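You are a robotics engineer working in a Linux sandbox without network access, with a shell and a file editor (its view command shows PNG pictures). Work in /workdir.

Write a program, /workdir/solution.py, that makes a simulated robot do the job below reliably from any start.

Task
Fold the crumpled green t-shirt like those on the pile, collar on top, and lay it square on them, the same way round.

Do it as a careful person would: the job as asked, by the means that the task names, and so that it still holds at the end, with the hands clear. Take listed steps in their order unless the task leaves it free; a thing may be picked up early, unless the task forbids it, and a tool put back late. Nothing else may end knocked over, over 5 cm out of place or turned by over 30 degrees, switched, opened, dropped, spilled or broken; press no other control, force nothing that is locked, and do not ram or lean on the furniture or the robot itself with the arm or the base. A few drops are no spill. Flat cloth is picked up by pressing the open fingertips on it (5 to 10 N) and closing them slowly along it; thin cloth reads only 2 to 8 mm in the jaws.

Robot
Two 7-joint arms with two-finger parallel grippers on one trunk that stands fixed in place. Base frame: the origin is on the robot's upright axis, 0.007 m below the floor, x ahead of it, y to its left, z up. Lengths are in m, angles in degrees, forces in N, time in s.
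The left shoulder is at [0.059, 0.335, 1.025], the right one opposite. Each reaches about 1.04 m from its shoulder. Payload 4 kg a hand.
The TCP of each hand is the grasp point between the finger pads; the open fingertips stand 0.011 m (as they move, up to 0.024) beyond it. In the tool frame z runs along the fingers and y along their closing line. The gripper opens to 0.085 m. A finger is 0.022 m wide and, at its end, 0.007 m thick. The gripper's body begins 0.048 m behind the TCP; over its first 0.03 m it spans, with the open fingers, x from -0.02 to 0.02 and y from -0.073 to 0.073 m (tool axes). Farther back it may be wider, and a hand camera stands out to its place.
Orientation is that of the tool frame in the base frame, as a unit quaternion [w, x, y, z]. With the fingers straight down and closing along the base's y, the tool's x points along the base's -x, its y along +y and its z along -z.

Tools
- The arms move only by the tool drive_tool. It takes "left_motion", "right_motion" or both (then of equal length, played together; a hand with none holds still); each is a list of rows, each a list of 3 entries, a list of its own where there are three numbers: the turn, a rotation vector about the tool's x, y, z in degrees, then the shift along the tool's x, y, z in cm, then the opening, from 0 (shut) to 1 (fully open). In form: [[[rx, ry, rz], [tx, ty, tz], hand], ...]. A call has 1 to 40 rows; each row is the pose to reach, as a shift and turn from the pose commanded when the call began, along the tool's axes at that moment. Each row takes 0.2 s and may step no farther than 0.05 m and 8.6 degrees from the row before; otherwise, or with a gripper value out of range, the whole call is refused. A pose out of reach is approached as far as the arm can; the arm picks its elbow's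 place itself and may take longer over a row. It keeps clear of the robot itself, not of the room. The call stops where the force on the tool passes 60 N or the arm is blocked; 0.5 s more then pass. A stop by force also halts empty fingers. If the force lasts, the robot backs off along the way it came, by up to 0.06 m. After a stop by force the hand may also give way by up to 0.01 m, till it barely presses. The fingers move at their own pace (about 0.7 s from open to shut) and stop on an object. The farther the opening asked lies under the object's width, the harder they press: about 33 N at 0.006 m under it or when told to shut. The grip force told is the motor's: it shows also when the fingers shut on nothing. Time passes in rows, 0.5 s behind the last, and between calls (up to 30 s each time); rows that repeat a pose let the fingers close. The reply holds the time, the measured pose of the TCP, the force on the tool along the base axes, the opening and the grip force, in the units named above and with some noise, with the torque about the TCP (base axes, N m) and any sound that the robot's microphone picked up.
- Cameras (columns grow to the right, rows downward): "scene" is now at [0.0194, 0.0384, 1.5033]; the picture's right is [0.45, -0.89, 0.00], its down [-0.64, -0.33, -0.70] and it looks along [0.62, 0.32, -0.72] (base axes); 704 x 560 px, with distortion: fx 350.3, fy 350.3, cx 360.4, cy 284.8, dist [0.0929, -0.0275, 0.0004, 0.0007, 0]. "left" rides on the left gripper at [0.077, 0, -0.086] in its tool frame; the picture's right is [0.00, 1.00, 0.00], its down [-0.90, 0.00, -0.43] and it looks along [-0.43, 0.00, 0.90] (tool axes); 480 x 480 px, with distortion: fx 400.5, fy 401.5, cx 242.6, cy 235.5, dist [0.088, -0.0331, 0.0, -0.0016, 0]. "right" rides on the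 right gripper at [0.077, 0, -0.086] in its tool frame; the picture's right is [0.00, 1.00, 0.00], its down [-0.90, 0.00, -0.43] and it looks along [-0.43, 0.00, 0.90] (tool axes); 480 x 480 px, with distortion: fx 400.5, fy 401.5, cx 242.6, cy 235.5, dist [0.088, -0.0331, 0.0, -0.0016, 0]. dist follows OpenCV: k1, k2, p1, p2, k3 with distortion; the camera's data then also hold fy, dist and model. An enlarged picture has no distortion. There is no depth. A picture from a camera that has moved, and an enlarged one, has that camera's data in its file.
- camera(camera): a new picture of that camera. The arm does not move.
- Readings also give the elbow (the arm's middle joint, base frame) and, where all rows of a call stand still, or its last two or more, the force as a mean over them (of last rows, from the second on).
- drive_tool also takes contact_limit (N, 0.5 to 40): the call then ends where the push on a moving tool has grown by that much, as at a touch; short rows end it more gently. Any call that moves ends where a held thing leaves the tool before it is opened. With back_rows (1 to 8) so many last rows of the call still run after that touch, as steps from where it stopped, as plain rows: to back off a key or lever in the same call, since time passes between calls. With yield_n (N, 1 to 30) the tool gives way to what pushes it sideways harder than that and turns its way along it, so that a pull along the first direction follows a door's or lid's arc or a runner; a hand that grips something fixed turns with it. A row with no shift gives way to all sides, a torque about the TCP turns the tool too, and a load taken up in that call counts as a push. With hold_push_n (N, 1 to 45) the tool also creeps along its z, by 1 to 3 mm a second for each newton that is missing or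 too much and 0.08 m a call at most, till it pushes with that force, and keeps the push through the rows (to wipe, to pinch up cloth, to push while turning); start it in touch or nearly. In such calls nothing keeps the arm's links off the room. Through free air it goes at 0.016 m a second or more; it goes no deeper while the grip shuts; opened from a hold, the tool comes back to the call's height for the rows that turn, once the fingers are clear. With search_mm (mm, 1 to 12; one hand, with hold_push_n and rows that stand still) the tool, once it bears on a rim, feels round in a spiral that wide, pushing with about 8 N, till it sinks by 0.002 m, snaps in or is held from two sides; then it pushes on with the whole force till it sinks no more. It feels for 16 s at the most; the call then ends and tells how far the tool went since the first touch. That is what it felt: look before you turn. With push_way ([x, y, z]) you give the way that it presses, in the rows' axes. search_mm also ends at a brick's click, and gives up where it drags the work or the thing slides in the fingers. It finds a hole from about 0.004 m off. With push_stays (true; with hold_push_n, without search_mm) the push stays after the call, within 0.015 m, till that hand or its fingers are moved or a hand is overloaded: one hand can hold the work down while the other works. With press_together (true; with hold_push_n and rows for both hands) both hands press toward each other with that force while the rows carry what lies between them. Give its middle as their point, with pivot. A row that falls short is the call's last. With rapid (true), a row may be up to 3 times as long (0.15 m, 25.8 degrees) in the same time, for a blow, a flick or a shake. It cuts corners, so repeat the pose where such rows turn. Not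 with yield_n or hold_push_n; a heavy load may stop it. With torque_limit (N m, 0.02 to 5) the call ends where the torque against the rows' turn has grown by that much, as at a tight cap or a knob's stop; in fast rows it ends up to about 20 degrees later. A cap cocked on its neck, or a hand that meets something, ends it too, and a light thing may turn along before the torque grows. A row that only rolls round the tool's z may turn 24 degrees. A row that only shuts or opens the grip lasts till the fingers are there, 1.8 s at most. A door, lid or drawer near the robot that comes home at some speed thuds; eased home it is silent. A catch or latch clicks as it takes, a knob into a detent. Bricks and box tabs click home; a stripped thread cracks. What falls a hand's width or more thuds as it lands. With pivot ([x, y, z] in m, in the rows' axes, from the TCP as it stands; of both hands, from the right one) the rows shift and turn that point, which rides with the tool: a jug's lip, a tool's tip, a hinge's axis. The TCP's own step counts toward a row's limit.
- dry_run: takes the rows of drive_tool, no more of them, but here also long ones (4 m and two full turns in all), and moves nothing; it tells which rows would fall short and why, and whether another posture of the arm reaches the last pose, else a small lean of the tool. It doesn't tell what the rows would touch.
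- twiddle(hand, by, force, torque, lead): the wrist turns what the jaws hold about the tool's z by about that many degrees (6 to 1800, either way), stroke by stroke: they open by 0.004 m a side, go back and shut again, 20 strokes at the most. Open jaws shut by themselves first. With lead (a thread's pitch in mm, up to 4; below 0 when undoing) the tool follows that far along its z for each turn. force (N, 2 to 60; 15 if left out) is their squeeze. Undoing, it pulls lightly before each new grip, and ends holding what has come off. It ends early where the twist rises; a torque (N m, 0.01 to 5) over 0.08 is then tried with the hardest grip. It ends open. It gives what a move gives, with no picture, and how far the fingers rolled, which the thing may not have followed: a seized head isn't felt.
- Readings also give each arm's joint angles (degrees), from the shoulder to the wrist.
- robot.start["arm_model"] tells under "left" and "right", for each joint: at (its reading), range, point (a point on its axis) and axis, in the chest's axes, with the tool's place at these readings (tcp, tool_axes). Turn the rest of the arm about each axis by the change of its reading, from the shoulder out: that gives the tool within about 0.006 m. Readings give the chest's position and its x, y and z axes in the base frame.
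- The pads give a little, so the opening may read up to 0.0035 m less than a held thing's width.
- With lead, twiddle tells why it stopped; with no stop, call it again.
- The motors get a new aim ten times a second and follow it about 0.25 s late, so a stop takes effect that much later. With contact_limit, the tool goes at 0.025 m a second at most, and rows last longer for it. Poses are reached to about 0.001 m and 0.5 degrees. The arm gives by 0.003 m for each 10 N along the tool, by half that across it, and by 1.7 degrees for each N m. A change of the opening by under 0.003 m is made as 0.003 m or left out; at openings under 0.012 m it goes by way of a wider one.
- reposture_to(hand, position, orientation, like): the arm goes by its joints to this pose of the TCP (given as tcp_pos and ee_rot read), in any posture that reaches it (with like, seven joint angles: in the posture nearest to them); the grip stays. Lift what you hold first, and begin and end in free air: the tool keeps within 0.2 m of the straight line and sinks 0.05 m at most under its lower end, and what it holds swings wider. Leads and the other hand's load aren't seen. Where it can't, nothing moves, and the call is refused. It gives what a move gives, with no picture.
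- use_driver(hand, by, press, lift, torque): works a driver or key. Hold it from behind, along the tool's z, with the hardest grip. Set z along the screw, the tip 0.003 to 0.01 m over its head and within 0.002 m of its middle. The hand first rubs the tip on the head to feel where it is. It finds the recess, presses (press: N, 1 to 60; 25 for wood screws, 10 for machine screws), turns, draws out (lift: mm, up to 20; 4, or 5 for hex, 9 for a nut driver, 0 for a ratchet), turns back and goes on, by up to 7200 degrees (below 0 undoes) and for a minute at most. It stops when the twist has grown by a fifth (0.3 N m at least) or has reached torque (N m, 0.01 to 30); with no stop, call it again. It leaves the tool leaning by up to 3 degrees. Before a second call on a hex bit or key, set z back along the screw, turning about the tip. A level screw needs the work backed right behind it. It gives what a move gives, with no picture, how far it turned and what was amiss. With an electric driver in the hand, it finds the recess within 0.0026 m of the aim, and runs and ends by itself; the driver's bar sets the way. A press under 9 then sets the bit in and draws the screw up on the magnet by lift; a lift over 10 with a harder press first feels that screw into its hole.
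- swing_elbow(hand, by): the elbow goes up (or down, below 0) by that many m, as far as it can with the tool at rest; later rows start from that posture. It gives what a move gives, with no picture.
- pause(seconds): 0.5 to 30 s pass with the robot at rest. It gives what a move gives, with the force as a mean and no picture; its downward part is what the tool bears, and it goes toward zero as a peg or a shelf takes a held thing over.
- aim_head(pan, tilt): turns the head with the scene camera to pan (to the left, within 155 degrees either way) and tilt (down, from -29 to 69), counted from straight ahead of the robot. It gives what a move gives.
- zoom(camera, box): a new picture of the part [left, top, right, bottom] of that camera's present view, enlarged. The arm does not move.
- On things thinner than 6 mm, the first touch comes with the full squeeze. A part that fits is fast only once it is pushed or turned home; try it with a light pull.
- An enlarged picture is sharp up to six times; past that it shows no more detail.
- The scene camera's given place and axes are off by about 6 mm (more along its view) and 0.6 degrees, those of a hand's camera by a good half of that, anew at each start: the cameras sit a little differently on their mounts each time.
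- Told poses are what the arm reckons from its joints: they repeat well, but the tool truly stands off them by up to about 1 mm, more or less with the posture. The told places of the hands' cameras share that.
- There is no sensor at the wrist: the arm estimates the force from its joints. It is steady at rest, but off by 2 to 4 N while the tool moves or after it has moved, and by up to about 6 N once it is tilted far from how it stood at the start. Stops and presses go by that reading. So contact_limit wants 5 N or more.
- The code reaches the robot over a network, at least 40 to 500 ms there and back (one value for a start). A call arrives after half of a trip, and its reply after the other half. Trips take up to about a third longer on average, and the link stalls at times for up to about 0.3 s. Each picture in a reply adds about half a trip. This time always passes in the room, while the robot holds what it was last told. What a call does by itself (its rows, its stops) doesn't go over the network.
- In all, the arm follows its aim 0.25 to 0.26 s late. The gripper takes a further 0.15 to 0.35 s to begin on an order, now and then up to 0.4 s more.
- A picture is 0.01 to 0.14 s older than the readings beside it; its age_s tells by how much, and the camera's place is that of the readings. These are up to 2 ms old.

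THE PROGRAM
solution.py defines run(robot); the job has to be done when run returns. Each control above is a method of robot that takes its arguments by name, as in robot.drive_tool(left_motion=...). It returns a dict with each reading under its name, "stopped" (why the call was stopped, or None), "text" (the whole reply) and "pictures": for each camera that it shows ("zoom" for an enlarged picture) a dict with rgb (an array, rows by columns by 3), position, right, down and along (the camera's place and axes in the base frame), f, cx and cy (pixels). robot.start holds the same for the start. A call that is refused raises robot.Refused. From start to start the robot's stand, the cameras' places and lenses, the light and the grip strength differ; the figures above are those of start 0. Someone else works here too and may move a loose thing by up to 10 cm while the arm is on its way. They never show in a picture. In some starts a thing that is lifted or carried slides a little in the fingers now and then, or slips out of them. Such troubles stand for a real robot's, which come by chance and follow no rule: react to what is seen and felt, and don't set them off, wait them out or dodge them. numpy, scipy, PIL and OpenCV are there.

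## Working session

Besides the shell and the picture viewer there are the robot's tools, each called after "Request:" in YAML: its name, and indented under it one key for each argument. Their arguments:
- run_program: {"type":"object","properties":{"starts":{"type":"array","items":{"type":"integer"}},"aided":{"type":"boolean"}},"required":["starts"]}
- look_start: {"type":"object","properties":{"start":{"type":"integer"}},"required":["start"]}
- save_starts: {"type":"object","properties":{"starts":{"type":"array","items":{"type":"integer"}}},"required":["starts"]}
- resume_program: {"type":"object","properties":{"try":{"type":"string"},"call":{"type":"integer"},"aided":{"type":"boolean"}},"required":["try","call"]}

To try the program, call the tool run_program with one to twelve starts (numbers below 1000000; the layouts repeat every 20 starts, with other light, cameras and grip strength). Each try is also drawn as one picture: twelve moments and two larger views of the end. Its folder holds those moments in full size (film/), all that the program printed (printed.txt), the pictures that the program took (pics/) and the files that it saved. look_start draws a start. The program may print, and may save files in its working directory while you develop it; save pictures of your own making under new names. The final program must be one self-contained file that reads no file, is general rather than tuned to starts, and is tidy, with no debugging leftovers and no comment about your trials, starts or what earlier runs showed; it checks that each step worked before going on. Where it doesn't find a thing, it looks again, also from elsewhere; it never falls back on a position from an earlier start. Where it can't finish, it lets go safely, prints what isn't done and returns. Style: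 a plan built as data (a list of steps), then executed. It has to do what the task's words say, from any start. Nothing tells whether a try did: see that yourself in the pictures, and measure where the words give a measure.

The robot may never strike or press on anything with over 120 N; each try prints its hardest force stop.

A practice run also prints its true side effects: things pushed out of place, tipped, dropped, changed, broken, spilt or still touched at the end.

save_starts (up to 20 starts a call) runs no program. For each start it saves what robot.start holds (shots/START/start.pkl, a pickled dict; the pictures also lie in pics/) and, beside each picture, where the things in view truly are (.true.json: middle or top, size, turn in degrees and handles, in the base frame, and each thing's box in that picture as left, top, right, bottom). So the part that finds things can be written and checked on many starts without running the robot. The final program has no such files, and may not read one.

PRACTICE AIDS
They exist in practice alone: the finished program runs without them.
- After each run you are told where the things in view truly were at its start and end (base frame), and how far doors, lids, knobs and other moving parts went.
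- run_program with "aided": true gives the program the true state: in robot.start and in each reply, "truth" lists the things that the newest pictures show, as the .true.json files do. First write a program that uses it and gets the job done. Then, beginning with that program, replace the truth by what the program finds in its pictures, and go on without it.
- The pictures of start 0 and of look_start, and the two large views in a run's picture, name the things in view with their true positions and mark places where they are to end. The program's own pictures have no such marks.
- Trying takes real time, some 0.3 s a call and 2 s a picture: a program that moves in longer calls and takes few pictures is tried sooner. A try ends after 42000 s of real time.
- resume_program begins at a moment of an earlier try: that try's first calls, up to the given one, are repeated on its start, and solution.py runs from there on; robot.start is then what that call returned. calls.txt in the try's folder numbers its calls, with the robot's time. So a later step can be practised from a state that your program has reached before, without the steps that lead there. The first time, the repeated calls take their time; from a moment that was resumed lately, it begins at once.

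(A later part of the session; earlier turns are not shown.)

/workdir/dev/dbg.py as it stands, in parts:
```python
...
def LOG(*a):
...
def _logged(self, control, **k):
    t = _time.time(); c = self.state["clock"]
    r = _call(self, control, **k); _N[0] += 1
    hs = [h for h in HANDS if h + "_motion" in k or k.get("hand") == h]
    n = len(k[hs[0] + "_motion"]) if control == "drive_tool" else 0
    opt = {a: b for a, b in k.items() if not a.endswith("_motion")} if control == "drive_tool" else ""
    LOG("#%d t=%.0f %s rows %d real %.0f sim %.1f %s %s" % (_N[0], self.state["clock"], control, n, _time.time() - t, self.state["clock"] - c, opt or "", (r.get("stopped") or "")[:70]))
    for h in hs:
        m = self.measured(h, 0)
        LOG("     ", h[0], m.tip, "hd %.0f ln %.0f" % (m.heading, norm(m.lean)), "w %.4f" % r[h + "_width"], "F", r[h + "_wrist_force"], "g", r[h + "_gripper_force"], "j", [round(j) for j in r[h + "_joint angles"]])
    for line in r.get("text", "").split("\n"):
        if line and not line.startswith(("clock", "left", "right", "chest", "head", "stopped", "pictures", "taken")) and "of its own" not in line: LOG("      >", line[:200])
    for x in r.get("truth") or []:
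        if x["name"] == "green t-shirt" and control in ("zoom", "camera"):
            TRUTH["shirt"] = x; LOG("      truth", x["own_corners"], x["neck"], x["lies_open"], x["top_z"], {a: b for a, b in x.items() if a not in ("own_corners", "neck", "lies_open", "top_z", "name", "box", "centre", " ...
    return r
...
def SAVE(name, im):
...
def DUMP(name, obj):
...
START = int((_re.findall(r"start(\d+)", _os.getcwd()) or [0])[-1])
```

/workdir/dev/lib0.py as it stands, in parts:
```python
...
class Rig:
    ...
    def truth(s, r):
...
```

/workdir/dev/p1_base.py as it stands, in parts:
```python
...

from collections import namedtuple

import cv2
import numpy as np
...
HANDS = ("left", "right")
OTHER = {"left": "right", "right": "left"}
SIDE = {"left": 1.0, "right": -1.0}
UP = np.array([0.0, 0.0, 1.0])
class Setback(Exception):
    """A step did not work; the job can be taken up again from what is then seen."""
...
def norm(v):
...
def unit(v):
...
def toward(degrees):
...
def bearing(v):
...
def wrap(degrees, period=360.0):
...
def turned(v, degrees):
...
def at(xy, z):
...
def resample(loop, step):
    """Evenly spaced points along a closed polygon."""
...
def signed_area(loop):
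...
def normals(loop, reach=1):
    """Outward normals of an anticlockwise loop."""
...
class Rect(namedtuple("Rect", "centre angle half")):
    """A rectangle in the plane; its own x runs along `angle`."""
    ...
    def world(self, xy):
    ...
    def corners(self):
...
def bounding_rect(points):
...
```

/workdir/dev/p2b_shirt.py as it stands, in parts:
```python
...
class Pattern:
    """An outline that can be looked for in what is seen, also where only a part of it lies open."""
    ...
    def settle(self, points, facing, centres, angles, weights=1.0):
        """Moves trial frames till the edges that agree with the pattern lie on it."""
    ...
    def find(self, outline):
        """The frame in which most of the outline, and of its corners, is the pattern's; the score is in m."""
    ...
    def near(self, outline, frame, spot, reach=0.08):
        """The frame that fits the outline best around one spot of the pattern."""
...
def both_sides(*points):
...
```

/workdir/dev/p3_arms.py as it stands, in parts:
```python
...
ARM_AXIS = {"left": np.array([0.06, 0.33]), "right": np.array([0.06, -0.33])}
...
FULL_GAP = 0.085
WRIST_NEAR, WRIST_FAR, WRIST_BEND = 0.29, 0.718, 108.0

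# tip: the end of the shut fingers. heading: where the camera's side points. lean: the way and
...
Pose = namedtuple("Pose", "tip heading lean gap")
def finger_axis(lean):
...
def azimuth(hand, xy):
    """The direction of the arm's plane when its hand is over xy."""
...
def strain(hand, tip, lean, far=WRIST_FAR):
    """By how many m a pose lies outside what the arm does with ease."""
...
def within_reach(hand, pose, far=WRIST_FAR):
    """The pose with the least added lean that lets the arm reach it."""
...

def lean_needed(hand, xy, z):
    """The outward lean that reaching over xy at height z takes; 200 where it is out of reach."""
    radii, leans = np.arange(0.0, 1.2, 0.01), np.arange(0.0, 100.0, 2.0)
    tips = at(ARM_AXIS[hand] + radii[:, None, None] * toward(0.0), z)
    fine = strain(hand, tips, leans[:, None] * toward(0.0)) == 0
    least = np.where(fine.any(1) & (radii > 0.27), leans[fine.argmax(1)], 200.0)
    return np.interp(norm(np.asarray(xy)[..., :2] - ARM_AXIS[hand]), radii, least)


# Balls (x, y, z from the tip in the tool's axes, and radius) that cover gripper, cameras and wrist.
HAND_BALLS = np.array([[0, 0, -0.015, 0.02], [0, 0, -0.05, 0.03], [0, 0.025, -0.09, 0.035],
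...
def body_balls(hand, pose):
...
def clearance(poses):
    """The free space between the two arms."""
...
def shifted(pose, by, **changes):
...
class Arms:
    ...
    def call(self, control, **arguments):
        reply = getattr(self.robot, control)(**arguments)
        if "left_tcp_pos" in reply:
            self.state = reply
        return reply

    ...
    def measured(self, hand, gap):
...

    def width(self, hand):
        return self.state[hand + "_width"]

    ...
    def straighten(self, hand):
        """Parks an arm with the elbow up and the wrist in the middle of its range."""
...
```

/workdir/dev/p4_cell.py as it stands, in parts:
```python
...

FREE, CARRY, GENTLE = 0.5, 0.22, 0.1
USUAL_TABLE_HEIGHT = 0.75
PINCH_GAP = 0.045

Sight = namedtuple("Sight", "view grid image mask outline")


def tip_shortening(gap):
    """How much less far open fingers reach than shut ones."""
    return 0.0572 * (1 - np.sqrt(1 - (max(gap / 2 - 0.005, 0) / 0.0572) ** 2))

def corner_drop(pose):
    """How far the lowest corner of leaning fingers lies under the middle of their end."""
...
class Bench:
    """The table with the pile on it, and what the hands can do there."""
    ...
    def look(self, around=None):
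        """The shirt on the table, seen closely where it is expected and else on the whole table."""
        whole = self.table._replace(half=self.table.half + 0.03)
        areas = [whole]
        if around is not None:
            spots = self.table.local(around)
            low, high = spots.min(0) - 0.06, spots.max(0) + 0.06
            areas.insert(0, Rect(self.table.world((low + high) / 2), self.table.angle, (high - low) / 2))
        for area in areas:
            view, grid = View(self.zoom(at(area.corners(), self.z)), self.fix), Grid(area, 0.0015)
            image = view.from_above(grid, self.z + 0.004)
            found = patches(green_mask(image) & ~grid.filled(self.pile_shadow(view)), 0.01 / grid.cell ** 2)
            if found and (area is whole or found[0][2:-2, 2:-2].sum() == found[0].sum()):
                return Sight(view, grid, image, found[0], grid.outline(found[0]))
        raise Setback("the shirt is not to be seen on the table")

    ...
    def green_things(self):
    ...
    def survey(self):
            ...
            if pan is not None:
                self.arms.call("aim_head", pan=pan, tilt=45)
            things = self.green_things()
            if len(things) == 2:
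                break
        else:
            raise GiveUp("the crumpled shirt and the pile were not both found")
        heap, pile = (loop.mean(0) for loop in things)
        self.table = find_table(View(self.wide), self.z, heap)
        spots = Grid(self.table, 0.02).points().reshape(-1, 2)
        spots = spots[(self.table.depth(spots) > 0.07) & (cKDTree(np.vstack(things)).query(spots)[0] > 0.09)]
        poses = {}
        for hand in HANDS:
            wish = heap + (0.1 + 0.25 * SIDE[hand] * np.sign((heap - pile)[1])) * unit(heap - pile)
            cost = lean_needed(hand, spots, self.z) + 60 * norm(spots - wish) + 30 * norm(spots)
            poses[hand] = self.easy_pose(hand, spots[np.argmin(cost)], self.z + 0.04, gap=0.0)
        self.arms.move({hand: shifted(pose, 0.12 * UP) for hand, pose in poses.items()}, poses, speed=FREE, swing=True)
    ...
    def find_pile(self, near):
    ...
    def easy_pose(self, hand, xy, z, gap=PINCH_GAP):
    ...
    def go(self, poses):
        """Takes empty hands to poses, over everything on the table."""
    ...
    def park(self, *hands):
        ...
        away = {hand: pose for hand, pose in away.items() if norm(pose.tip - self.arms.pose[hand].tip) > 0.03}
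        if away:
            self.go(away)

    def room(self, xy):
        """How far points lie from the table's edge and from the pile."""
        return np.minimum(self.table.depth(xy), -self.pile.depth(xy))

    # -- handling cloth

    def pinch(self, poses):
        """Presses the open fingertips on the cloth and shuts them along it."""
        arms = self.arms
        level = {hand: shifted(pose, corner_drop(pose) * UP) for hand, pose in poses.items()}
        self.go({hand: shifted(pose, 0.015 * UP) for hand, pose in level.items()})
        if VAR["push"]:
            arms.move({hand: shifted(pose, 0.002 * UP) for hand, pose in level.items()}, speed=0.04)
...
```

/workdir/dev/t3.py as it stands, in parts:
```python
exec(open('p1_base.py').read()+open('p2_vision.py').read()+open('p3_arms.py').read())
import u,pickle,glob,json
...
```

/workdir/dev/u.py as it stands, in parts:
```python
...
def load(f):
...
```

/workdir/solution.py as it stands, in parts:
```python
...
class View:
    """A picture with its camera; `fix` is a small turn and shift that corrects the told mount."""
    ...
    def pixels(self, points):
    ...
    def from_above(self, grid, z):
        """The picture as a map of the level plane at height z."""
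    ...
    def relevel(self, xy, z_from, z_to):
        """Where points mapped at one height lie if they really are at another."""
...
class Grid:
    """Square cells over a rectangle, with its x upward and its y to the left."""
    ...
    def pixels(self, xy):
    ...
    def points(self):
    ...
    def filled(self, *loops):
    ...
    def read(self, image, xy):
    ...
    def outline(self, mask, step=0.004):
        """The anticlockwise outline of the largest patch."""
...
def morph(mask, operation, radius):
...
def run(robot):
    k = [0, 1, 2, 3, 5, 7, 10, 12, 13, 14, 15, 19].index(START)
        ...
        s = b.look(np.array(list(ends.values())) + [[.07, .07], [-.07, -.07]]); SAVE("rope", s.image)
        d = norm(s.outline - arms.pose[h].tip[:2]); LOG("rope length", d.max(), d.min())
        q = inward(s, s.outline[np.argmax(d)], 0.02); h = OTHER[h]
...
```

View /workdir/pics/m1.png

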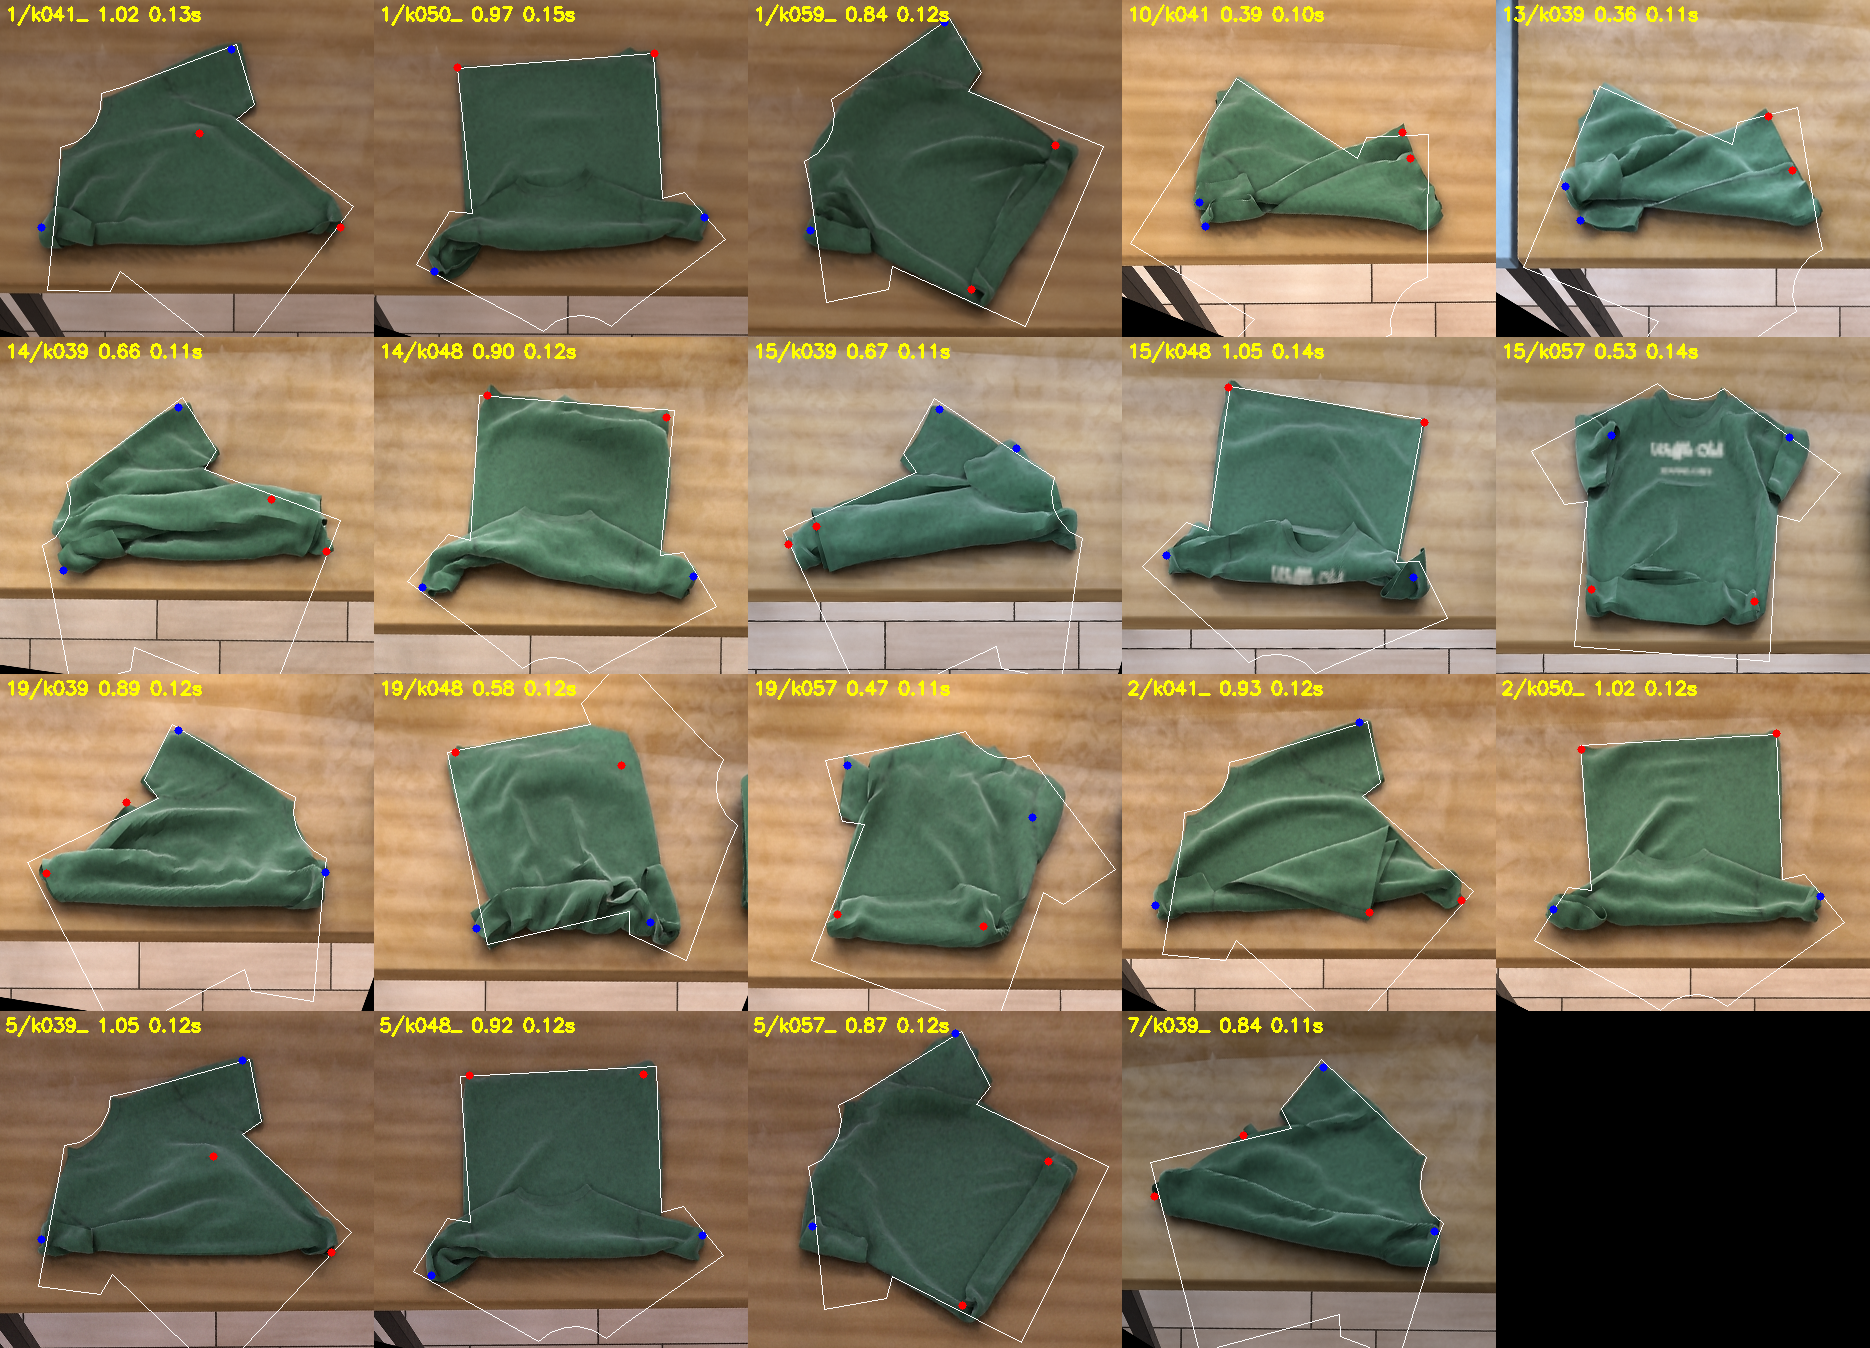

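```bash
cd /workdir/dev; python - <<'E'
import re
s=open('p1_base.py').read()
s=s.replace("from collections import namedtuple\n","from collections import namedtuple\nfrom functools import lru_cache\n")
open('p1_base.py','w').write(s)
s=open('p3_arms.py').read()
a=s.index('def lean_needed'); b=s.index('# Balls (x, y, z')
s=s[:a]+'''@lru_cache(maxsize=None)
def least_leans(z, most):
    """By distance in cm and by the lean's angle to the arm's plane in 5 degree steps: the least lean that reaches."""
    radii, leans = np.arange(0.0, 1.2, 0.01)[:, None], np.arange(0.0, most + 1, 3.0)
    tips = at(ARM_AXIS["left"] + radii[..., None, None] * toward(0.0), z)
    fine = strain("left", tips, leans[:, None] * toward(np.arange(0.0, 91, 5))[:, None]) == 0
    return np.where(fine.any(-1) & (radii > 0.3), leans[fine.argmax(-1)], OUT_OF_REACH)


def lean_needed(hand, xy, z, line=None, most=96):
    """The lean that reaching over xy at height z takes, outward or else along a given line."""
    radius = np.minimum(np.int32(norm(np.asarray(xy)[..., :2] - ARM_AXIS[hand]) * 100 + 1), 119)
    off = 0 if line is None else np.int32(np.abs(wrap(line - azimuth(hand, xy), 180.0)) / 5 + 0.5)
    return least_leans(round(float(z), 2), most)[radius, off]


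'''+s[b:]
s=s.replace("WRIST_NEAR, WRIST_FAR, WRIST_BEND = 0.29, 0.718, 108.0\n","WRIST_NEAR, WRIST_FAR, WRIST_BEND, WRIST_ROLL = 0.29, 0.718, 108.0, 140.0\nOUT_OF_REACH = 500.0\n")
s=s.replace('''    def width(self, hand):''','''    def locate(self, *hands):
        """Takes the measured place of the fingertips as the one that later moves start from."""
        for hand in hands:
            self.pose[hand] = self.pose[hand]._replace(tip=self.measured(hand, 0.0).tip)

    def width(self, hand):''')
open('p3_arms.py','w').write(s)
s=open('p4_cell.py').read()
s=s[:s.index('    # -- handling cloth')]+'''    # -- planning

    def pinch_poses(self, hand, spot, line, gap, z=None):
        """Poses that put both fingertips on a spot, easiest first; across `line` if one is given."""
        arm = float(azimuth(hand, spot))
        rolls = [0.0, -35.0, 35.0, -70.0, 70.0] if line is None else wrap(line - arm + np.array([0.0, 180.0]))
        tip, leans, found = at(spot, self.z if z is None else z), np.arange(-27.0, STEEPEST + 1, 3.0), []
        for roll in (roll for roll in rolls if abs(roll) < WRIST_ROLL):
            fine = leans[strain(hand, tip, leans[:, None] * toward(arm + roll)) == 0]
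            found += [(abs(lean) + 0.1 * abs(roll), Pose(tip, arm + roll, lean * toward(arm + roll), gap))
                      for lean in fine if (lean - min(fine, key=abs)) % 9 == 0]
        return sorted(found, key=lambda option: option[0])[:12]

    def pair_grips(self, spots, creased, gap=PINCH_GAP):
        """For each way of sharing two spots between the hands, the easiest grip with the arms apart."""
        line = float(bearing(spots[1] - spots[0])) if creased else None
        grips = []
        for order in (HANDS, HANDS[::-1]):
            options = [self.pinch_poses(hand, spot, line, gap) for hand, spot in zip(order, spots)]
            if not all(options):
                continue
            balls = [[body_balls(hand, pose) for _, pose in own] for hand, own in zip(order, options)]
            (a, b), radii = (np.array([ball[0] for ball in own]) for own in balls), balls[0][0][1]
            space = (norm(a[:, None, :, None] - b[:, None]) - radii[:, None] - radii).min((2, 3))
            costs = np.add.outer(*([cost for cost, _ in own] for own in options)) + 600 * np.maximum(0.04 - space, 0)
            i, j = np.unravel_index(np.argmin(costs + OUT_OF_REACH * (space < 0.015)), costs.shape)
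            if space[i, j] >= 0.015:
                grips.append(Grip(costs[i, j], order, dict(zip(order, (options[0][i][1], options[1][j][1])))))
        return sorted(grips, key=lambda grip: grip.cost)

    def lay_costs(self, grip, lay, places, turns):
        """How awkward a lay is at each place and turn."""
        def put(points):
            return places[:, None, None] + turned(points[..., :2] - lay.way[-1, :, :2].mean(0), turns[:, None])

        swing = wrap(turns + bearing(np.subtract(*lay.way[0])) - bearing(np.subtract(*(grip.poses[h].tip for h in grip.order))))
        cover = put(lay.cover)
        room = self.room(cover).min(-1)
        cost = 0.06 * np.abs(swing) + 400 * np.maximum(0.05 - room, 0) + 8000 * np.maximum(0.015 - room, 0)
        for k, hand in enumerate(grip.order):
            way = put(lay.way[:, k])
            for i, height in enumerate(lay.way[:, k, 2]):
                low = height < 0.05
                cost = cost + (0.7 if low else 0.25) * lean_needed(hand, way[:, :, i], self.z + height, most=STEEPEST if low else 96)
            roll = grip.poses[hand].heading + swing[:, None] - azimuth(hand, way)
            cost = cost + 3 * np.maximum(np.abs(roll).max(-1) - WRIST_ROLL + 20, 0)
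            cost = cost + 300 * np.maximum(0.42 - norm(way - ARM_AXIS[hand]).min(-1), 0)
        afterwards = []
        for spots, creased in lay.grips:
            ends = put(spots)
            line = bearing(ends[:, :, 0] - ends[:, :, 1])
            left = np.where(line[..., None] > 0, ends[:, :, 0], ends[:, :, 1])
            afterwards.append(sum(lean_needed(hand, end, self.z, line if creased else None, STEEPEST - 6)
                                  + 300 * np.maximum(norm(end - ARM_AXIS[hand]) - 0.68, 0).clip(0, 0.04)
                                  for hand, end in zip(HANDS, (left, ends.sum(2) - left))))
        if afterwards:
            cost = cost + np.min(afterwards, 0) + 0.2 * np.minimum(np.max(afterwards, 0), 150)
        return cost + lay.wish(cover.mean(2), turns)

    def carry_legs(self, grip, rise, way):
        """From a grip up by `rise`, over to the way's start with the hands turning as one, and along the way."""
        start = np.array([grip.poses[hand].tip for hand in grip.order])
        swing = wrap(bearing(way[0, 0] - way[0, 1]) - bearing(start[0] - start[1]))

        def leg(tips, share, **extras):
            return {**extras, **{hand: Pose(tip, grip.poses[hand].heading + share * swing,
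                                            turned(grip.poses[hand].lean, share * swing) * (1 - share)
                                            + share * splay * unit(tips.mean(0) - tip)[:2], 0.0)
                                 for hand, tip in zip(grip.order, tips)}}

        splay = float(np.interp(norm(way[0, 0] - way[0, 1]), [0.12, 0.24], [20.0, 0.0]))
        legs = [leg(start + 0.15 * rise, 0.0, speed=GENTLE), leg(start + rise, 0.0)]
        for share, speed in ((0.25, CARRY), (0.5, CARRY), (0.7, CARRY), (0.9, CARRY), (1.0, GENTLE)):
            middle = (1 - share) * (start.mean(0) + rise) + share * way[0].mean(0)
            half = ((1 - share) * norm(start[0] - start[1]) + share * norm(way[0, 0] - way[0, 1])) / 2
            arm = at(half * toward(bearing(start[0] - start[1]) + share * swing), 0.0)
            legs.append(leg(np.array([middle + arm, middle - arm]), share, speed=speed))
        return legs + [leg(way[0], 1.0, rows=3)] + [leg(tips, 1.0, speed=DRAPE) for tips in way[1:]]

    def plan_carry(self, grips, rise, lays):
        """The grip, the legs and the lay's frame that do one of the lays with most ease."""
        places = Grid(self.table, 0.025).points().reshape(-1, 2)
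        places = places[(self.room(places) > 0.02) & (np.maximum(*(norm(places - axis) for axis in ARM_AXIS.values())) < 1.2)]
        skews, trials = np.arange(-80.0, 81.0, 8.0), []
        for grip in grips:
            for lay in lays:
                turns = skews + 90.0 * SIDE[grip.order[0]] - bearing(np.subtract(*lay.way[0]))
                trials.append((grip, lay, turns, grip.cost + 0.003 * skews ** 2 + self.lay_costs(grip, lay, places, turns)))
        for _ in range(60 if trials else 0):
            grip, lay, turns, costs = min(trials, key=lambda trial: trial[3].min())
            i, j = np.unravel_index(np.argmin(costs), costs.shape)
            frame = Rect(places[i] - turned(lay.way[-1, :, :2].mean(0), turns[j]), turns[j], None)
            legs = self.carry_legs(grip, rise, at(frame.world(lay.way[..., :2]), self.z + lay.way[..., 2]))
            reached = [{hand: within_reach(hand, leg[hand]) for hand in HANDS} for leg in legs]
            if (self.room(frame.world(lay.cover)).min() > 0 and all(clearance(poses) > 0.013 for poses in reached[::-1])
                    and all(strain(hand, poses[hand].tip, poses[hand].lean) < 0.002 for poses in reached for hand in HANDS)
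                    and (not lay.grips or any(self.pair_grips(frame.world(spots), creased) for spots, creased in lay.grips))):
                LOG("plan", _, "cost %.0f" % costs[i, j], "at", self.table.local(places[i]), "skew", skews[j], grip.order, "grip %.0f" % grip.cost)
                return grip, legs, frame
            costs[norm(places - places[i]) < 0.07, j] += OUT_OF_REACH
        raise Setback("the hands cannot do that where the shirt lies")

    # -- handling cloth

    def pinch(self, poses, thickness=0.003):
        """Presses the open fingertips on the cloth and shuts them along it."""
        arms = self.arms
        level = {hand: shifted(pose, corner_drop(pose) * UP + tip_shortening(pose.gap) * finger_axis(pose.lean))
                 for hand, pose in poses.items()}
        self.go({hand: shifted(pose, (0.015 + 2 * thickness) * UP) for hand, pose in level.items()})
        arms.locate(*poses)
        touch = {hand: shifted(pose, (thickness - 0.001) * UP) for hand, pose in level.items()}
        arms.move(touch, speed=0.04)
        arms.move({**touch, "rows": 2}, {hand: pose._replace(gap=0.0) for hand, pose in touch.items()}, hold_push_n=PRESS)
        arms.locate(*poses)
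        if min(arms.width(hand) for hand in poses) < 0.001:
            raise Setback("the fingers shut on nothing")

    def let_go(self, *hands, away=np.zeros(2)):
        arms = self.arms
        opened = {hand: shifted(arms.pose[hand], at(0.25 * away, 0.003), gap=0.03) for hand in hands}
        arms.move({**opened, "rows": 4}, {hand: shifted(pose, at(away, 0.04)) for hand, pose in opened.items()}, speed=GENTLE)

    def carry(self, grips, rise, lays, thickness=0.003):
        """Pinches the shirt with both hands, lays it out anew and looks at it; gives the lay's frame too."""
        grip, legs, frame = self.plan_carry(grips, rise, lays)
        free = {hand: pose for hand, pose in grip.poses.items() if pose.gap > 0}
        self.pinch(free, thickness)
        self.arms.move(*legs[:8])
        SAVE("air", View(self.zoom(np.array([self.arms.pose[h].tip + d * UP for h in HANDS for d in (0.06, self.z - 0.03 - self.arms.pose[h].tip[2])]), 25)).rgb)
        self.arms.move(*legs[8:])
        self.let_go(*HANDS, away=0.02 * unit(legs[-1]["left"].tip[:2] - legs[-2]["left"].tip[:2]))
        self.park()
        return self.look(frame.world(np.vstack([lay.cover for lay in lays]))), frame

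'''
s=s.replace('''FREE, CARRY, GENTLE = 0.5, 0.22, 0.1''','''FREE, CARRY, DRAPE, GENTLE = 0.5, 0.24, 0.17, 0.1''').replace("PINCH_GAP = 0.045\n","PINCH_GAP, PRESS = 0.04, 6.5\nSTEEPEST = 51\n")
s=s.replace('''Sight = namedtuple("Sight", "view grid image mask outline")
''','''Sight = namedtuple("Sight", "view grid image mask outline")
Grip = namedtuple("Grip", "cost order poses")
# A way of laying cloth down, in a frame of its own. way: the two held points at each stage, with their heights.
# cover: where the cloth ends. grips: pairs of spots to be pinched next. wish: a cost for the frame's place and turn.
Lay = namedtuple("Lay", "way cover grips wish", defaults=((), lambda middle, turn: 0.0))
''')
s=s.replace('''                return Sight(view, grid, image, found[0], grid.outline(found[0]))''','''                DUMP("look", (view.picture, self.fix, tuple(area), self.z, dict(TRUTH)))
                return Sight(view, grid, image, found[0], grid.outline(found[0]))''')
open('p4_cell.py','w').write(s)
E
cat > e5.py <<'E'

VAR = {}
def lane(b):
    mids = Grid(b.table, 0.02).points().reshape(-1, 1, 2)
    d = 0.27 * toward(np.arange(30., 151, 5))
    ends = {h: mids + SIDE[h] * d for h in HANDS}
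    cost = 0
    for h in HANDS:
        cost = cost + lean_needed(h, ends[h], b.z) + 0.4 * lean_needed(h, mids - 0.7 * SIDE[h] * d, b.z + 0.54) + 1000 * np.maximum(0.13 - b.room(ends[h]), 0) + 300 * np.maximum(0.45 - norm(ends[h] - ARM_AXIS[h]), 0)
    i = np.unravel_index(np.argmin(cost), cost.shape)
    return {h: ends[h][i] for h in HANDS}

def sharpest(loop, k=8):
    return np.sum((loop - (np.roll(loop, k, 0) + np.roll(loop, -k, 0)) / 2) * normals(loop, k), -1)

def inward(s, p, d):
    pts = s.grid.points()[s.mask]; c = pts[norm(pts - p) < 0.05].mean(0)
    return p + d * unit(c - p)

def SHOW(name, s, frame=None, poly=PATTERN, spots=(), text=""):
    g = Grid(Rect((s.outline.min(0) + s.outline.max(0)) / 2, s.grid.rect.angle, np.array([.28, .3]) * (0.6 if name in ("package", "placed") else 1)), 0.001 * (0.6 if name in ("package", "placed") else 1)); im = s.view.from_above(g, VAR["z"] + 0.004)
    if frame is not None:
        for p in resample(frame.world(poly), 0.012): cv2.circle(im, tuple(int(v) for v in g.pixels(p)), 1, (255, 255, 255), -1)
    for p in spots: cv2.circle(im, tuple(int(v) for v in g.pixels(p)), 4, (255, 0, 0), -1)
    cv2.putText(im, text, (5, im.shape[0] - 10), 0, .8, (255, 255, 0), 2)
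    SAVE(name, im)

def drape_way(held, trail, length):
    """held: two points; trail: unit vector toward where the cloth lies."""
    return np.array([at(held + trail * off, z) for off, z in ((length + 0.02, length + 0.03), (0.03, 0.025), (0.0, 0.01))])

def open_up(b, s):
    arms, ends = b.arms, lane(b)
    q = inward(s, s.outline[np.argmax(sharpest(s.outline) * (np.sum(normals(s.outline, 8) * -unit(s.outline), -1) > VAR["facing"]))], 0.015)
    h = min(HANDS, key=lambda h: norm(q - ARM_AXIS[h]))
    SHOW("heap", s, spots=[q])
    for i in range(4):
        b.pinch({h: b.easy_pose(h, q, b.z)})
        if i: b.let_go(OTHER[h]); b.park(OTHER[h])
        A = ends[OTHER[h]] + 0.06 * unit(ends[h] - ends[OTHER[h]])
        P = lambda xy, z: Pose(at(xy, b.z + z), float(azimuth(h, xy)), np.zeros(2), 0.)
        arms.move({h: shifted(arms.pose[h], 0.04 * UP), "speed": GENTLE}, {h: P(A, 0.54), "speed": 0.33}, {"rows": 2}, {h: P(ends[h], 0.03)})
        s = b.look(np.array(list(ends.values())) + [[.09, .09], [-.09, -.09]])
        d = norm(s.outline - arms.pose[h].tip[:2]); LOG("rope length", d.max(), d.min())
        q = inward(s, s.outline[np.argmax(d + VAR["sharp"] * sharpest(s.outline) - (d < d.max() - 0.04))], 0.017); h = OTHER[h]
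        SHOW("rope", s, spots=[q], text="%.3f" % d.max())
        if d.max() > 0.43: break
    held = arms.pose[OTHER[h]]
    grip = Grip(0.0, HANDS, {h: b.easy_pose(h, q, b.z), OTHER[h]: held})
    half = norm(at(q, b.z) - held.tip) / 2
    pair = np.array([[0, half], [0, -half]])
    lays = [Lay(drape_way(pair, np.array([k, 0]), 0.28), np.array([[0, .25], [0, -.25], [k * .28, .12], [k * .28, -.12], [-k * .03, 0]]), [(np.array([[k * .25, .1], [k * .25, -.1]]), False)]) for k in (1., -1.)]
    return b.carry([grip], 0.15 * UP, lays)[0]

def shows_print(s, frame):
    chest = s.grid.filled(frame.world(CHEST.corners()))
    inner = morph(ndimage.binary_fill_holes(s.mask), cv2.MORPH_ERODE, 4) & chest
    red = s.image[..., 0].astype(float)
    area = np.sum(inner & ~s.mask & (red > 1.7 * np.median(red[s.mask]))) * s.grid.cell ** 2
    LOG("print area cm2", area * 1e4)
    return area > 2e-4

CREASE = np.array([[-0.046, 0.095], [-0.414, 0.095]])
def corner_spot(s, frame, corner):
    local = SHIRT.near(s.outline, frame, corner)
    out = turned(unit(corner - [-0.2, 0.0] if corner[0] > -0.3 else np.sign(corner)), local.angle)
    tip = s.outline[np.argmin(norm(s.outline - local.world(corner) - 0.08 * out))]
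    return inward(s, tip, 0.018), norm(tip - local.world(corner))

def spread(b, s, m, up):
    choices = []
    for pair in (np.array([SLEEVE, HEM]), np.array([SLEEVE, HEM]) * MIRROR, both_sides(HEM)):
        spots, misses = zip(*(corner_spot(s, m.frame, c) for c in pair))
        choices.append((sum(misses) + 0.02 * (pair[0, 0] == pair[1, 0]), pair, np.array(spots)))
    LOG("misses", [c[0] for c in choices])
    miss, pair, spots = min(choices, key=lambda c: c[0])
    SHOW("open", s, m.frame, spots=spots, text="%.2f up %d" % (m.score, up))
    if not up: pair = pair * MIRROR
    along = unit(pair[0] - pair[1]); trail = turned(along, 90.0); trail *= np.sign(trail @ ([-0.2, 0] - pair[0]))
    sep = min(norm(pair[0] - pair[1]) - 0.045, norm(spots[0] - spots[1]) + 0.0)
    held = pair.mean(0) + 0.025 * trail + np.array([[0.5], [-0.5]]) * along * sep
    length = np.max((PATTERN - held[0]) @ trail)
    lay = Lay(drape_way(held, trail, length), both_sides(NECK, SLEEVE, HEM), [(CREASE, True), (CREASE * MIRROR, True)])
    return b.carry(b.pair_grips(spots, False), at(0.5 * (s.outline.mean(0) - spots.mean(0)), 0.25), [lay])[0]

STRIP_SHAPE = np.array([[-0.021, 0.01], [-0.014, 0.034], NECK, [-0.026, 0.093], [-0.43, 0.093]])
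STRIP_SHAPE = np.vstack([STRIP_SHAPE, STRIP_SHAPE[::-1] * MIRROR])
STRIP = Pattern(STRIP_SHAPE, both_sides(NECK, STRIP_SHAPE[4]))
WAIST = np.array([[-0.23, 0.066], [-0.23, -0.066]])

def fold_sides(b, s, m):
    choices = []
    for flip in (np.ones(2), MIRROR):
        pair = CREASE * flip
        frames = [SHIRT.near(s.outline, m.frame, p) for p in pair]
        spots = np.array([f.world(p) for f, p in zip(frames, pair)])
        errs = [np.mean(cKDTree(s.outline).query(f.world(SHIRT.loop[norm(SHIRT.loop - p) < 0.08]))[0]) for f, p in zip(frames, pair)]
        grips = b.pair_grips(spots, True, VAR["cgap"])
        LOG("crease errs", errs, [g.cost for g in grips], norm(spots[0] - spots[1]))
        if grips and max(errs) < 0.012: choices.append((sum(errs) + 1e-4 * grips[0].cost, flip, spots, grips))
    if not choices: return None
    _, flip, spots, grips = min(choices, key=lambda c: c[0])
    SHOW("flat", s, m.frame, spots=spots, text="%.2f" % m.score)
    p = VAR["cgap"] / 2; w = 0.0925; H = 0.19 - p
    sep = min(norm(spots[0] - spots[1]) + 0.004, 0.37)
    xs = np.array([CREASE[0, 0], CREASE[0, 0] - sep])
    stages = [(-w + 0.19, H + 0.185), (-w - 0.025, H - 0.025), (-w - 0.025, H - 0.025), (w - p - 0.02, 0.02), (w - p, 0.008)]
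    way = np.array([[[x, y * flip[1], z] for x in xs] for y, z in stages])
    lay = Lay(way, STRIP_SHAPE, [(WAIST, True)])
    return b.carry(grips, at(0.1 * unit(s.outline.mean(0) - spots.mean(0)), 0.25), [lay])

def fold_half(b, s, frame):
    c, a = STRIP.settle(s.outline, normals(s.outline, 3), frame.centre[None] + s.outline.mean(0) - frame.world(STRIP.loop.mean(0)), np.array([frame.angle]))
    frame2 = Rect(c[0], a[0], None)
    loc = frame2.local(s.outline)
    LOG("strip", frame.local(frame2.centre), frame2.angle - frame.angle, "x", loc[:, 0].min(), loc[:, 0].max(), "y", [(round(loc[np.abs(loc[:, 0] - x) < .01, 1].min(), 3), round(loc[np.abs(loc[:, 0] - x) < .01, 1].max(), 3)) for x in (-.06, -.15, -.23, -.31, -.38)])
    ys = loc[np.abs(loc[:, 0] + 0.23) < .02, 1]
    spots = frame2.world(np.array([[-0.23, ys.max() - VAR["inset"]], [-0.23, ys.min() + VAR["inset"]]]))
    SHOW("strip", s, frame2, STRIP_SHAPE, spots)
    half = norm(spots[0] - spots[1]) / 2 + 0.001
    held = np.array([[-0.205, half], [-0.205, -half]])
    box = Rect(np.array([-0.113, 0]), 0.0, np.array([0.113, 0.095]))
    goal = b.pile.world([0.0, 0.3 * np.sign(b.pile.local(s.outline.mean(0))[1])])
    lay = Lay(drape_way(held, np.array([1.0, 0]), 0.215), box.corners(), [], lambda middle, turn: 150 * norm(middle - goal) + 0.5 * np.abs(wrap(turn - b.pile.angle)))
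    s, frame = b.carry(b.pair_grips(spots, True, VAR["hgap"]), at(0.15 * toward(frame2.angle), 0.245), [lay], 0.005)
    return s, frame

def measure(b, s, angle, z, name):
    loop = s.view.relevel(s.outline, b.z + 0.004, z + 0.008)
    r = bounding_rect(loop); k = int(np.round(wrap(angle - r.angle) / 90))
    r = Rect(r.centre, r.angle + 90 * k, r.half[::(-1) ** abs(k)])
    LOG(name, "size", 2 * r.half, "fill %.2f" % (signed_area(loop) / 4 / np.prod(r.half)), "off", b.pile.local(r.centre), wrap(r.angle - b.pile.angle))
    SHOW(name, s, text="%.3f x %.3f" % tuple(2 * r.half))
    return r

def transport(b, s, r):
    arms, kind = b.arms, VAR["move"]
    own = {"edge": [-1, 0], "corner": [-1, -1], "side": [0, -1]}[kind[0]] * (r.half - 0.024)
    goal = b.pile.world(own * (1 - 0.01 / norm(own)))
    h = min(HANDS, key=lambda h: norm(b.pile.centre - ARM_AXIS[h]))
    spot = r.world(own)
    opts = b.pinch_poses(h, spot, r.angle + bearing(own) + 90, 0.05) or b.pinch_poses(h, spot, None, 0.05)
    pose = opts[0][1]
    b.pinch({h: pose}, 0.009)
    turn = wrap(b.pile.angle - r.angle); back = turned(-unit(own), b.pile.angle); length = 2 * norm(own) + 0.005
    P = lambda xy, z, t=1.0: Pose(at(xy, z), pose.heading + t * turn, np.zeros(2), 0.)
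    shot = lambda: SAVE("move", View(b.zoom(np.array([arms.pose[h].tip + 0.03 * UP, at(arms.pose[h].tip[:2] + back * 0.1, b.z)]), 50)).rgb)
    if kind[1] == "lift":
        arms.move({h: P(r.centre, b.z + length + 0.06, 0)}, {h: P(goal + back * (length + 0.01), b.pile_top + length + 0.02)}, {"rows": 3}, speed=0.15); shot()
        arms.move({h: P(goal + back * length / 2, b.pile_top + length / 2)}, speed=0.1); shot()
    else:
        hz = b.pile_top + VAR["lift"]
        mid = goal + back * (length + 0.0)
        arms.move({h: P(spot, b.z + 0.03, 0)}, {h: P((spot + mid) / 2, hz, 0.5)}, {h: P(mid, hz)}, speed=0.1); shot()
        arms.move({h: P(goal + back * length / 2, hz)}, speed=0.1); shot()
    arms.move({h: P(goal + back * 0.02, b.pile_top + 0.025)}, {h: P(goal, b.pile_top + 0.012)}, speed=0.1)
    b.let_go(h, away=-0.02 * back); b.park()
    def final():
        g = Grid(b.pile._replace(half=np.array([.19, .19])), 0.0007); im = View(b.zoom(at(g.rect.corners(), b.pile_top)), b.fix).from_above(g, b.pile_top + 0.015)
        for p in resample(b.pile.corners(), 0.012): cv2.circle(im, tuple(int(v) for v in g.pixels(p)), 1, (255, 255, 255), -1)
        SAVE("final", im)
    final()
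    pose = b.easy_pose(h, b.pile.centre, b.pile_top + 0.03, gap=0.07)
    b.go({h: pose}); arms.move({h: shifted(pose, -0.04 * UP)}, speed=0.025, contact_limit=5)
    pose = shifted(arms.pose[h], 0.001 * UP)
    arms.move({h: pose}, {h: shifted(pose, at(0.02 * toward(b.pile.angle + 90), 0), heading=pose.heading + 10)}, speed=0.02)
    arms.move({h: shifted(arms.pose[h], 0.04 * UP)}, speed=GENTLE); b.park(); final()

def job(robot):
    k = [1, 2, 5, 10, 11, 13, 14, 19, 0, 3, 12, 7].index(START)
    VAR.update(facing=[0, -2][k % 2], sharp=[0, 2, 2][k % 3], cgap=[0.04, 0.03][k // 2 % 2], hgap=[0.05, 0.04][k % 2], inset=[0.028, 0.02, 0.035][k % 3], lift=[0.03, 0.06][k // 4 % 2],
               move=[("edge", "lift"), ("corner", "lift"), ("side", "drag"), ("corner", "drag")][k % 4] if k < 8 else [("side", "lift"), ("corner", "lift"), ("side", "drag"), ("corner", "drag")][k % 4]); LOG(VAR)
    b = Bench(robot); b.survey(); VAR["z"] = b.z
    LOG("survey", b.z, b.pile_top, b.pile, b.table, len(b.sightings))
    DUMP("bench", dict(z=b.z, pile_top=b.pile_top, pile=tuple(b.pile), table=tuple(b.table), fix=b.fix))
    s = open_up(b, b.look())
    for attempt in range(4):
        m = SHIRT.find(s.outline); up = shows_print(s, m.frame); cover = signed_area(s.outline) / signed_area(PATTERN)
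        LOG("match", m.score, "up", up, "cover", cover)
        if m.score < 0.45:
            if attempt: return
            s = open_up(b, s); continue
        done = up and cover > 0.85 and fold_sides(b, s, m)
        if done: break
        if attempt == 3: SHOW("last", s, m.frame); return
        s = spread(b, s, m, up)
    s, frame = fold_half(b, *done)
    r = measure(b, s, frame.angle, b.z, "package")
    transport(b, s, r)

def run(robot):
    try:
        job(robot)
    except Exception as e:
        LOG(_tb.format_exc()); print(repr(e)[:100])
E
cat > fake.py <<'E'
"""A kinematic stand-in for catching plain code errors offline: the cloth is painted where it was meant to go."""
import numpy as np, pickle, glob, cv2, json, os, sys, time
from scipy.spatial.transform import Rotation as R
class Fake:
    class Refused(Exception): pass
    def __init__(s, n):
        s.start = pickle.load(open(f'/workdir/shots/{n}/start.pkl', 'rb')); s.st = {k: v for k, v in s.start.items() if k != 'pictures'}; s.st['text'] = ''
        s.truth = json.load(open(f'/workdir/shots/{n}/pics/000_scene.true.json'))['things']; s.z = s.truth[0]['neck'][2] - .003
        s.paint = None
    def rep(s, **k): return {**s.st, **k}
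    def reposture_to(s, hand, position, orientation, like=None):
        s.st[hand + '_tcp_pos'] = position; s.st[hand + '_ee_rot'] = orientation; return s.rep()
    def camera(s, camera): return s.rep(pictures={'scene': s.start['pictures']['scene']})
    def pause(s, seconds): return s.rep()
    def zoom(s, camera, box): return s.rep(pictures={'zoom': s.paint or s.start['pictures']['scene']})
    def drive_tool(s, rapid=False, contact_limit=None, hold_push_n=None, push_way=None, **k):
        json.dumps(k); stop = None
        for h in ('left', 'right'):
            if h + '_motion' not in k: continue
            w, x, y, z = s.st[h + '_ee_rot']; R0 = R.from_quat([x, y, z, w]); p0 = np.array(s.st[h + '_tcp_pos']); pr, Rr = p0, R0
            assert 1 <= len(k[h + '_motion']) <= 40
            for r, t, g in k[h + '_motion']:
                p = p0 + R0.apply(t) / 100; Q = R0 * R.from_rotvec(r, degrees=True); f = 3 if rapid else 1
                if np.linalg.norm(p - pr) > .05 * f or np.degrees((Rr.inv() * Q).magnitude()) > 8.6 * f or not 0 <= g <= 1: raise s.Refused('row')
                pr, Rr = p, Q
                if contact_limit and p[2] < s.z + .08: stop = 'touch'; break
            x, y, z, w = Q.as_quat(); s.st[h + '_ee_rot'] = [w, x, y, z]; s.st[h + '_tcp_pos'] = p.tolist(); s.st[h + '_width'] = max(g * .085, .008); n = len(k[h + '_motion'])
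        s.st['clock'] += .2 * n + .7
        return s.rep(stopped=stop)
def play(n):
    os.makedirs(f'/tmp/fake_start{n}', exist_ok=True); os.chdir(f'/tmp/fake_start{n}'); os.system('rm -f *')
    g = {}; exec(compile(open('/workdir/solution.py').read(), '/workdir/solution.py', 'exec'), g)
    f = Fake(int(n)); B = g['Bench']; g['DUMP'] = lambda *a: None
    def survey(b):
        for h in g['HANDS']: b.arms.straighten(h)
        b.z = f.z; b.pile_top = f.z + .041
        heap, pile = (l.mean(0) for l in b.green_things())
        b.table = g['find_table'](g['View'](b.wide), b.z, heap); b.find_pile(pile); f.b = b
    def paint(poly, frame=None):
        pic = dict(f.start['pictures']['scene']); im = np.zeros_like(pic['rgb']) + np.uint8([180, 130, 80]); v = g['View'](pic)
        fill = lambda p, c, z: cv2.fillPoly(im, [np.int32(8 * v.pixels(g['at'](p, z)))], c, cv2.LINE_AA, shift=3)
        fill(f.b.pile.corners(), (50, 100, 70), f.z + .03); fill(poly, (50, 100, 70), f.z + .004)
        if frame is not None: fill(frame.world(g['CHEST']._replace(half=np.array([.015, .05])).corners()), (240, 240, 240), f.z)
        pic['rgb'] = im; f.paint = pic
    look, plan = B.look, B.plan_carry
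    def look2(b, *a, **k):
        held = [h for h in g['HANDS'] if b.arms.pose[h].gap == 0]
        if len(held) == 1:
            t = b.arms.pose[held[0]].tip[:2]; d = g['bearing'](np.mean(a[0], 0) - t)
            paint(t + g['turned'](np.array([[0, 0], [.36, -.07], [.46, 0], [.36, .07]]), d))
        return look(b, *a, **k)
    def plan2(b, grips, rise, lays):
        t = time.time(); r = plan(b, grips, rise, lays); fr = r[2]; g['LOG']('plan time %.2f' % (time.time() - t))
        if len(lays) == 2:
            ends = [r[1][-1][h].tip[:2] for h in g['HANDS']][::1 if int(n) % 2 else -1]; tr = g['unit'](r[1][-3]['left'].tip[:2] - r[1][-1]['left'].tip[:2])
            for flip in (1, g['MIRROR']):
                P = np.vstack([g['PATTERN'][-5:], g['PATTERN'][:8]]) * flip
                Q = g['turned'](P - (P[0] + P[-1]) / 2, g['bearing'](ends[0] - ends[1]) - g['bearing'](P[0] - P[-1]))
                if Q.mean(0) @ tr > 0: paint(Q + np.mean(ends, 0) - .02 * tr)
        else: paint(fr.world(g['PATTERN'] if len(lays[0].cover) == 6 else lays[0].cover), fr)
        return r
    B.survey, B.look, B.plan_carry = survey, look2, plan2
    g['run'](f); print(n, 'clock %.0f' % f.st['clock'])
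if __name__ == '__main__':
    for n in sys.argv[1:]: play(n)
E
cat > b.sh <<'E'
cd /workdir/dev; cat p[0-9]*.py dbg.py "$@" > ../solution.py
E
ls p[0-9]*.py; sh b.sh e5.py; python fake.py 1 2 5 10 11 13 14 19 0 3 12 7; for n in 1 14 0 7; do echo == $n; grep -v '^#\|^  ' /tmp/fake_start$n/log.txt | tail -n +3| cut -c1-150; done
```

```text
p1_base.py
p2_vision.py
p2b_shirt.py
p3_arms.py
p4_cell.py
1 clock 128
Setback('the hands cannot do that where the shirt lies')
2 clock 77
5 clock 130
Setback('the hands cannot do that where the shirt lies')
10 clock 75
Setback('the hands cannot do that where the shirt lies')
11 clock 74
Setback('the hands cannot do that where the shirt lies')
13 clock 76
14 clock 122
Setback('the hands cannot do that where the shirt lies')
19 clock 79
ValueError('not enough values to unpack (expected 2, got 1)')
0 clock 0
ValueError('not enough values to unpack (expected 2, got 1)')
3 clock 0
Setback('the shirt is not to be seen on the table')
12 clock 13
7 clock 128
== 1
rope length 0.45929343920165155 0.0019627105901185485
plan 0 cost 37 at [0.008 0.295] skew -8.0 ('left', 'right') grip 0
plan time 0.16
print area cm2 0.0
match 1.5333668826564777 up False cover 0.7446259155087463
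misses [np.float64(0.008721041214038282), np.float64(0.19047923896514884), np.float64(0.20767144759014936)]
plan 0 cost 168 at [0.058 0.295] skew 40.0 ('left', 'right') grip 9
plan time 0.09
print area cm2 34.83
match 2.4043022727142414 up True cover 1.0228647943536586
crease errs [np.float64(0.0012402162408637436), np.float64(0.0008347853328671803)] [np.float64(22.35463242784194)] 0.3741174120611202
crease errs [np.float64(0.001351635496052072), np.float64(0.0014401673870461176)] [] 0.37223810753109193
plan 0 cost 43 at [-0.242  0.17 ] skew 0.0 ('left', 'right') grip 22
plan time 0.12
strip [ 0.    -0.001] -0.2078415380102001 x -0.43216342487922815 -2.5031019299570417e-06 y [(np.float64(-0.096), np.float64(0.095)), (np.float64(-0.09
plan 0 cost 99 at [-0.242  0.02 ] skew 0.0 ('left', 'right') grip 44
plan time 0.08
package size [0.232 0.194] fill 0.98 off [-0.04   0.441] 2.8124419228056468
== 14
rope length 0.4602928699949722 0.002337213071264287
plan 0 cost 27 at [0.008 0.066] skew 0.0 ('left', 'right') grip 0
plan time 0.16
print area cm2 0.0
match 1.4907736961667113 up False cover 0.7499759192435284
misses [np.float64(0.18711170694270135), np.float64(0.008242672894211187), np.float64(0.20559862135187543)]
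plan 0 cost 173 at [0.158 0.041] skew 16.0 ('right', 'left') grip 18
plan time 0.09
print area cm2 35.775
match 2.34785289626128 up True cover 1.0295552213747845
crease errs [np.float64(0.0008731690406424704), np.float64(0.0012023260609831028)] [] 0.3723282159509549
crease errs [np.float64(0.0018708546318196954), np.float64(0.0008344745197444338)] [np.float64(15.414445336345189)] 0.3717128423409424
plan 0 cost 25 at [-0.242  0.141] skew 0.0 ('right', 'left') grip 15
plan time 0.12
strip [-0.    -0.001] -0.23374834090977004 x -0.4327528296906868 0.0005424128302435497 y [(np.float64(-0.096), np.float64(0.095)), (np.float64(-0.095)
plan 0 cost 72 at [-0.217 -0.109] skew -8.0 ('left', 'right') grip 44
plan time 0.09
package size [0.233 0.194] fill 0.98 off [-0.021  0.293] -9.184100152869519
== 0
ValueError: not enough values to unpack (expected 2, got 1)

== 7
rope length 0.4592406156718148 0.002389961601503259
plan 0 cost 0 at [-0.049 -0.218] skew 8.0 ('left', 'right') grip 0
plan time 0.26
print area cm2 0.0
match 1.541045224136096 up False cover 0.7485096594790126
misses [np.float64(0.006970804102487741), np.float64(0.18980734781827288), np.float64(0.20528368499584754)]
plan 26 cost 58 at [ 0.026 -0.093] skew 40.0 ('left', 'right') grip 28
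plan time 0.32
print area cm2 32.85
match 2.4075766475612914 up True cover 1.024657904600424
crease errs [np.float64(0.0006907066833053485), np.float64(0.0018557205896728118)] [np.float64(5.489538210615265)] 0.3709423412136384
crease errs [np.float64(0.0006304745880322432), np.float64(0.000910106389537464)] [np.float64(10.879753580688314)] 0.3728331543231114
plan 0 cost 16 at [-0.024 -0.043] skew 16.0 ('left', 'right') grip 11
plan time 0.22
strip [-0.     0.001] 0.2783243006810636 x -0.43265933398337886 0.0010167777164140097 y [(np.float64(-0.094), np.float64(0.094)), (np.float64(-0.095),
plan 0 cost 147 at [ 0.026 -0.093] skew -8.0 ('right', 'left') grip 51
plan time 0.10
package size [0.232 0.194] fill 0.99 off [-0.073 -0.288] -157.23532459539456
```

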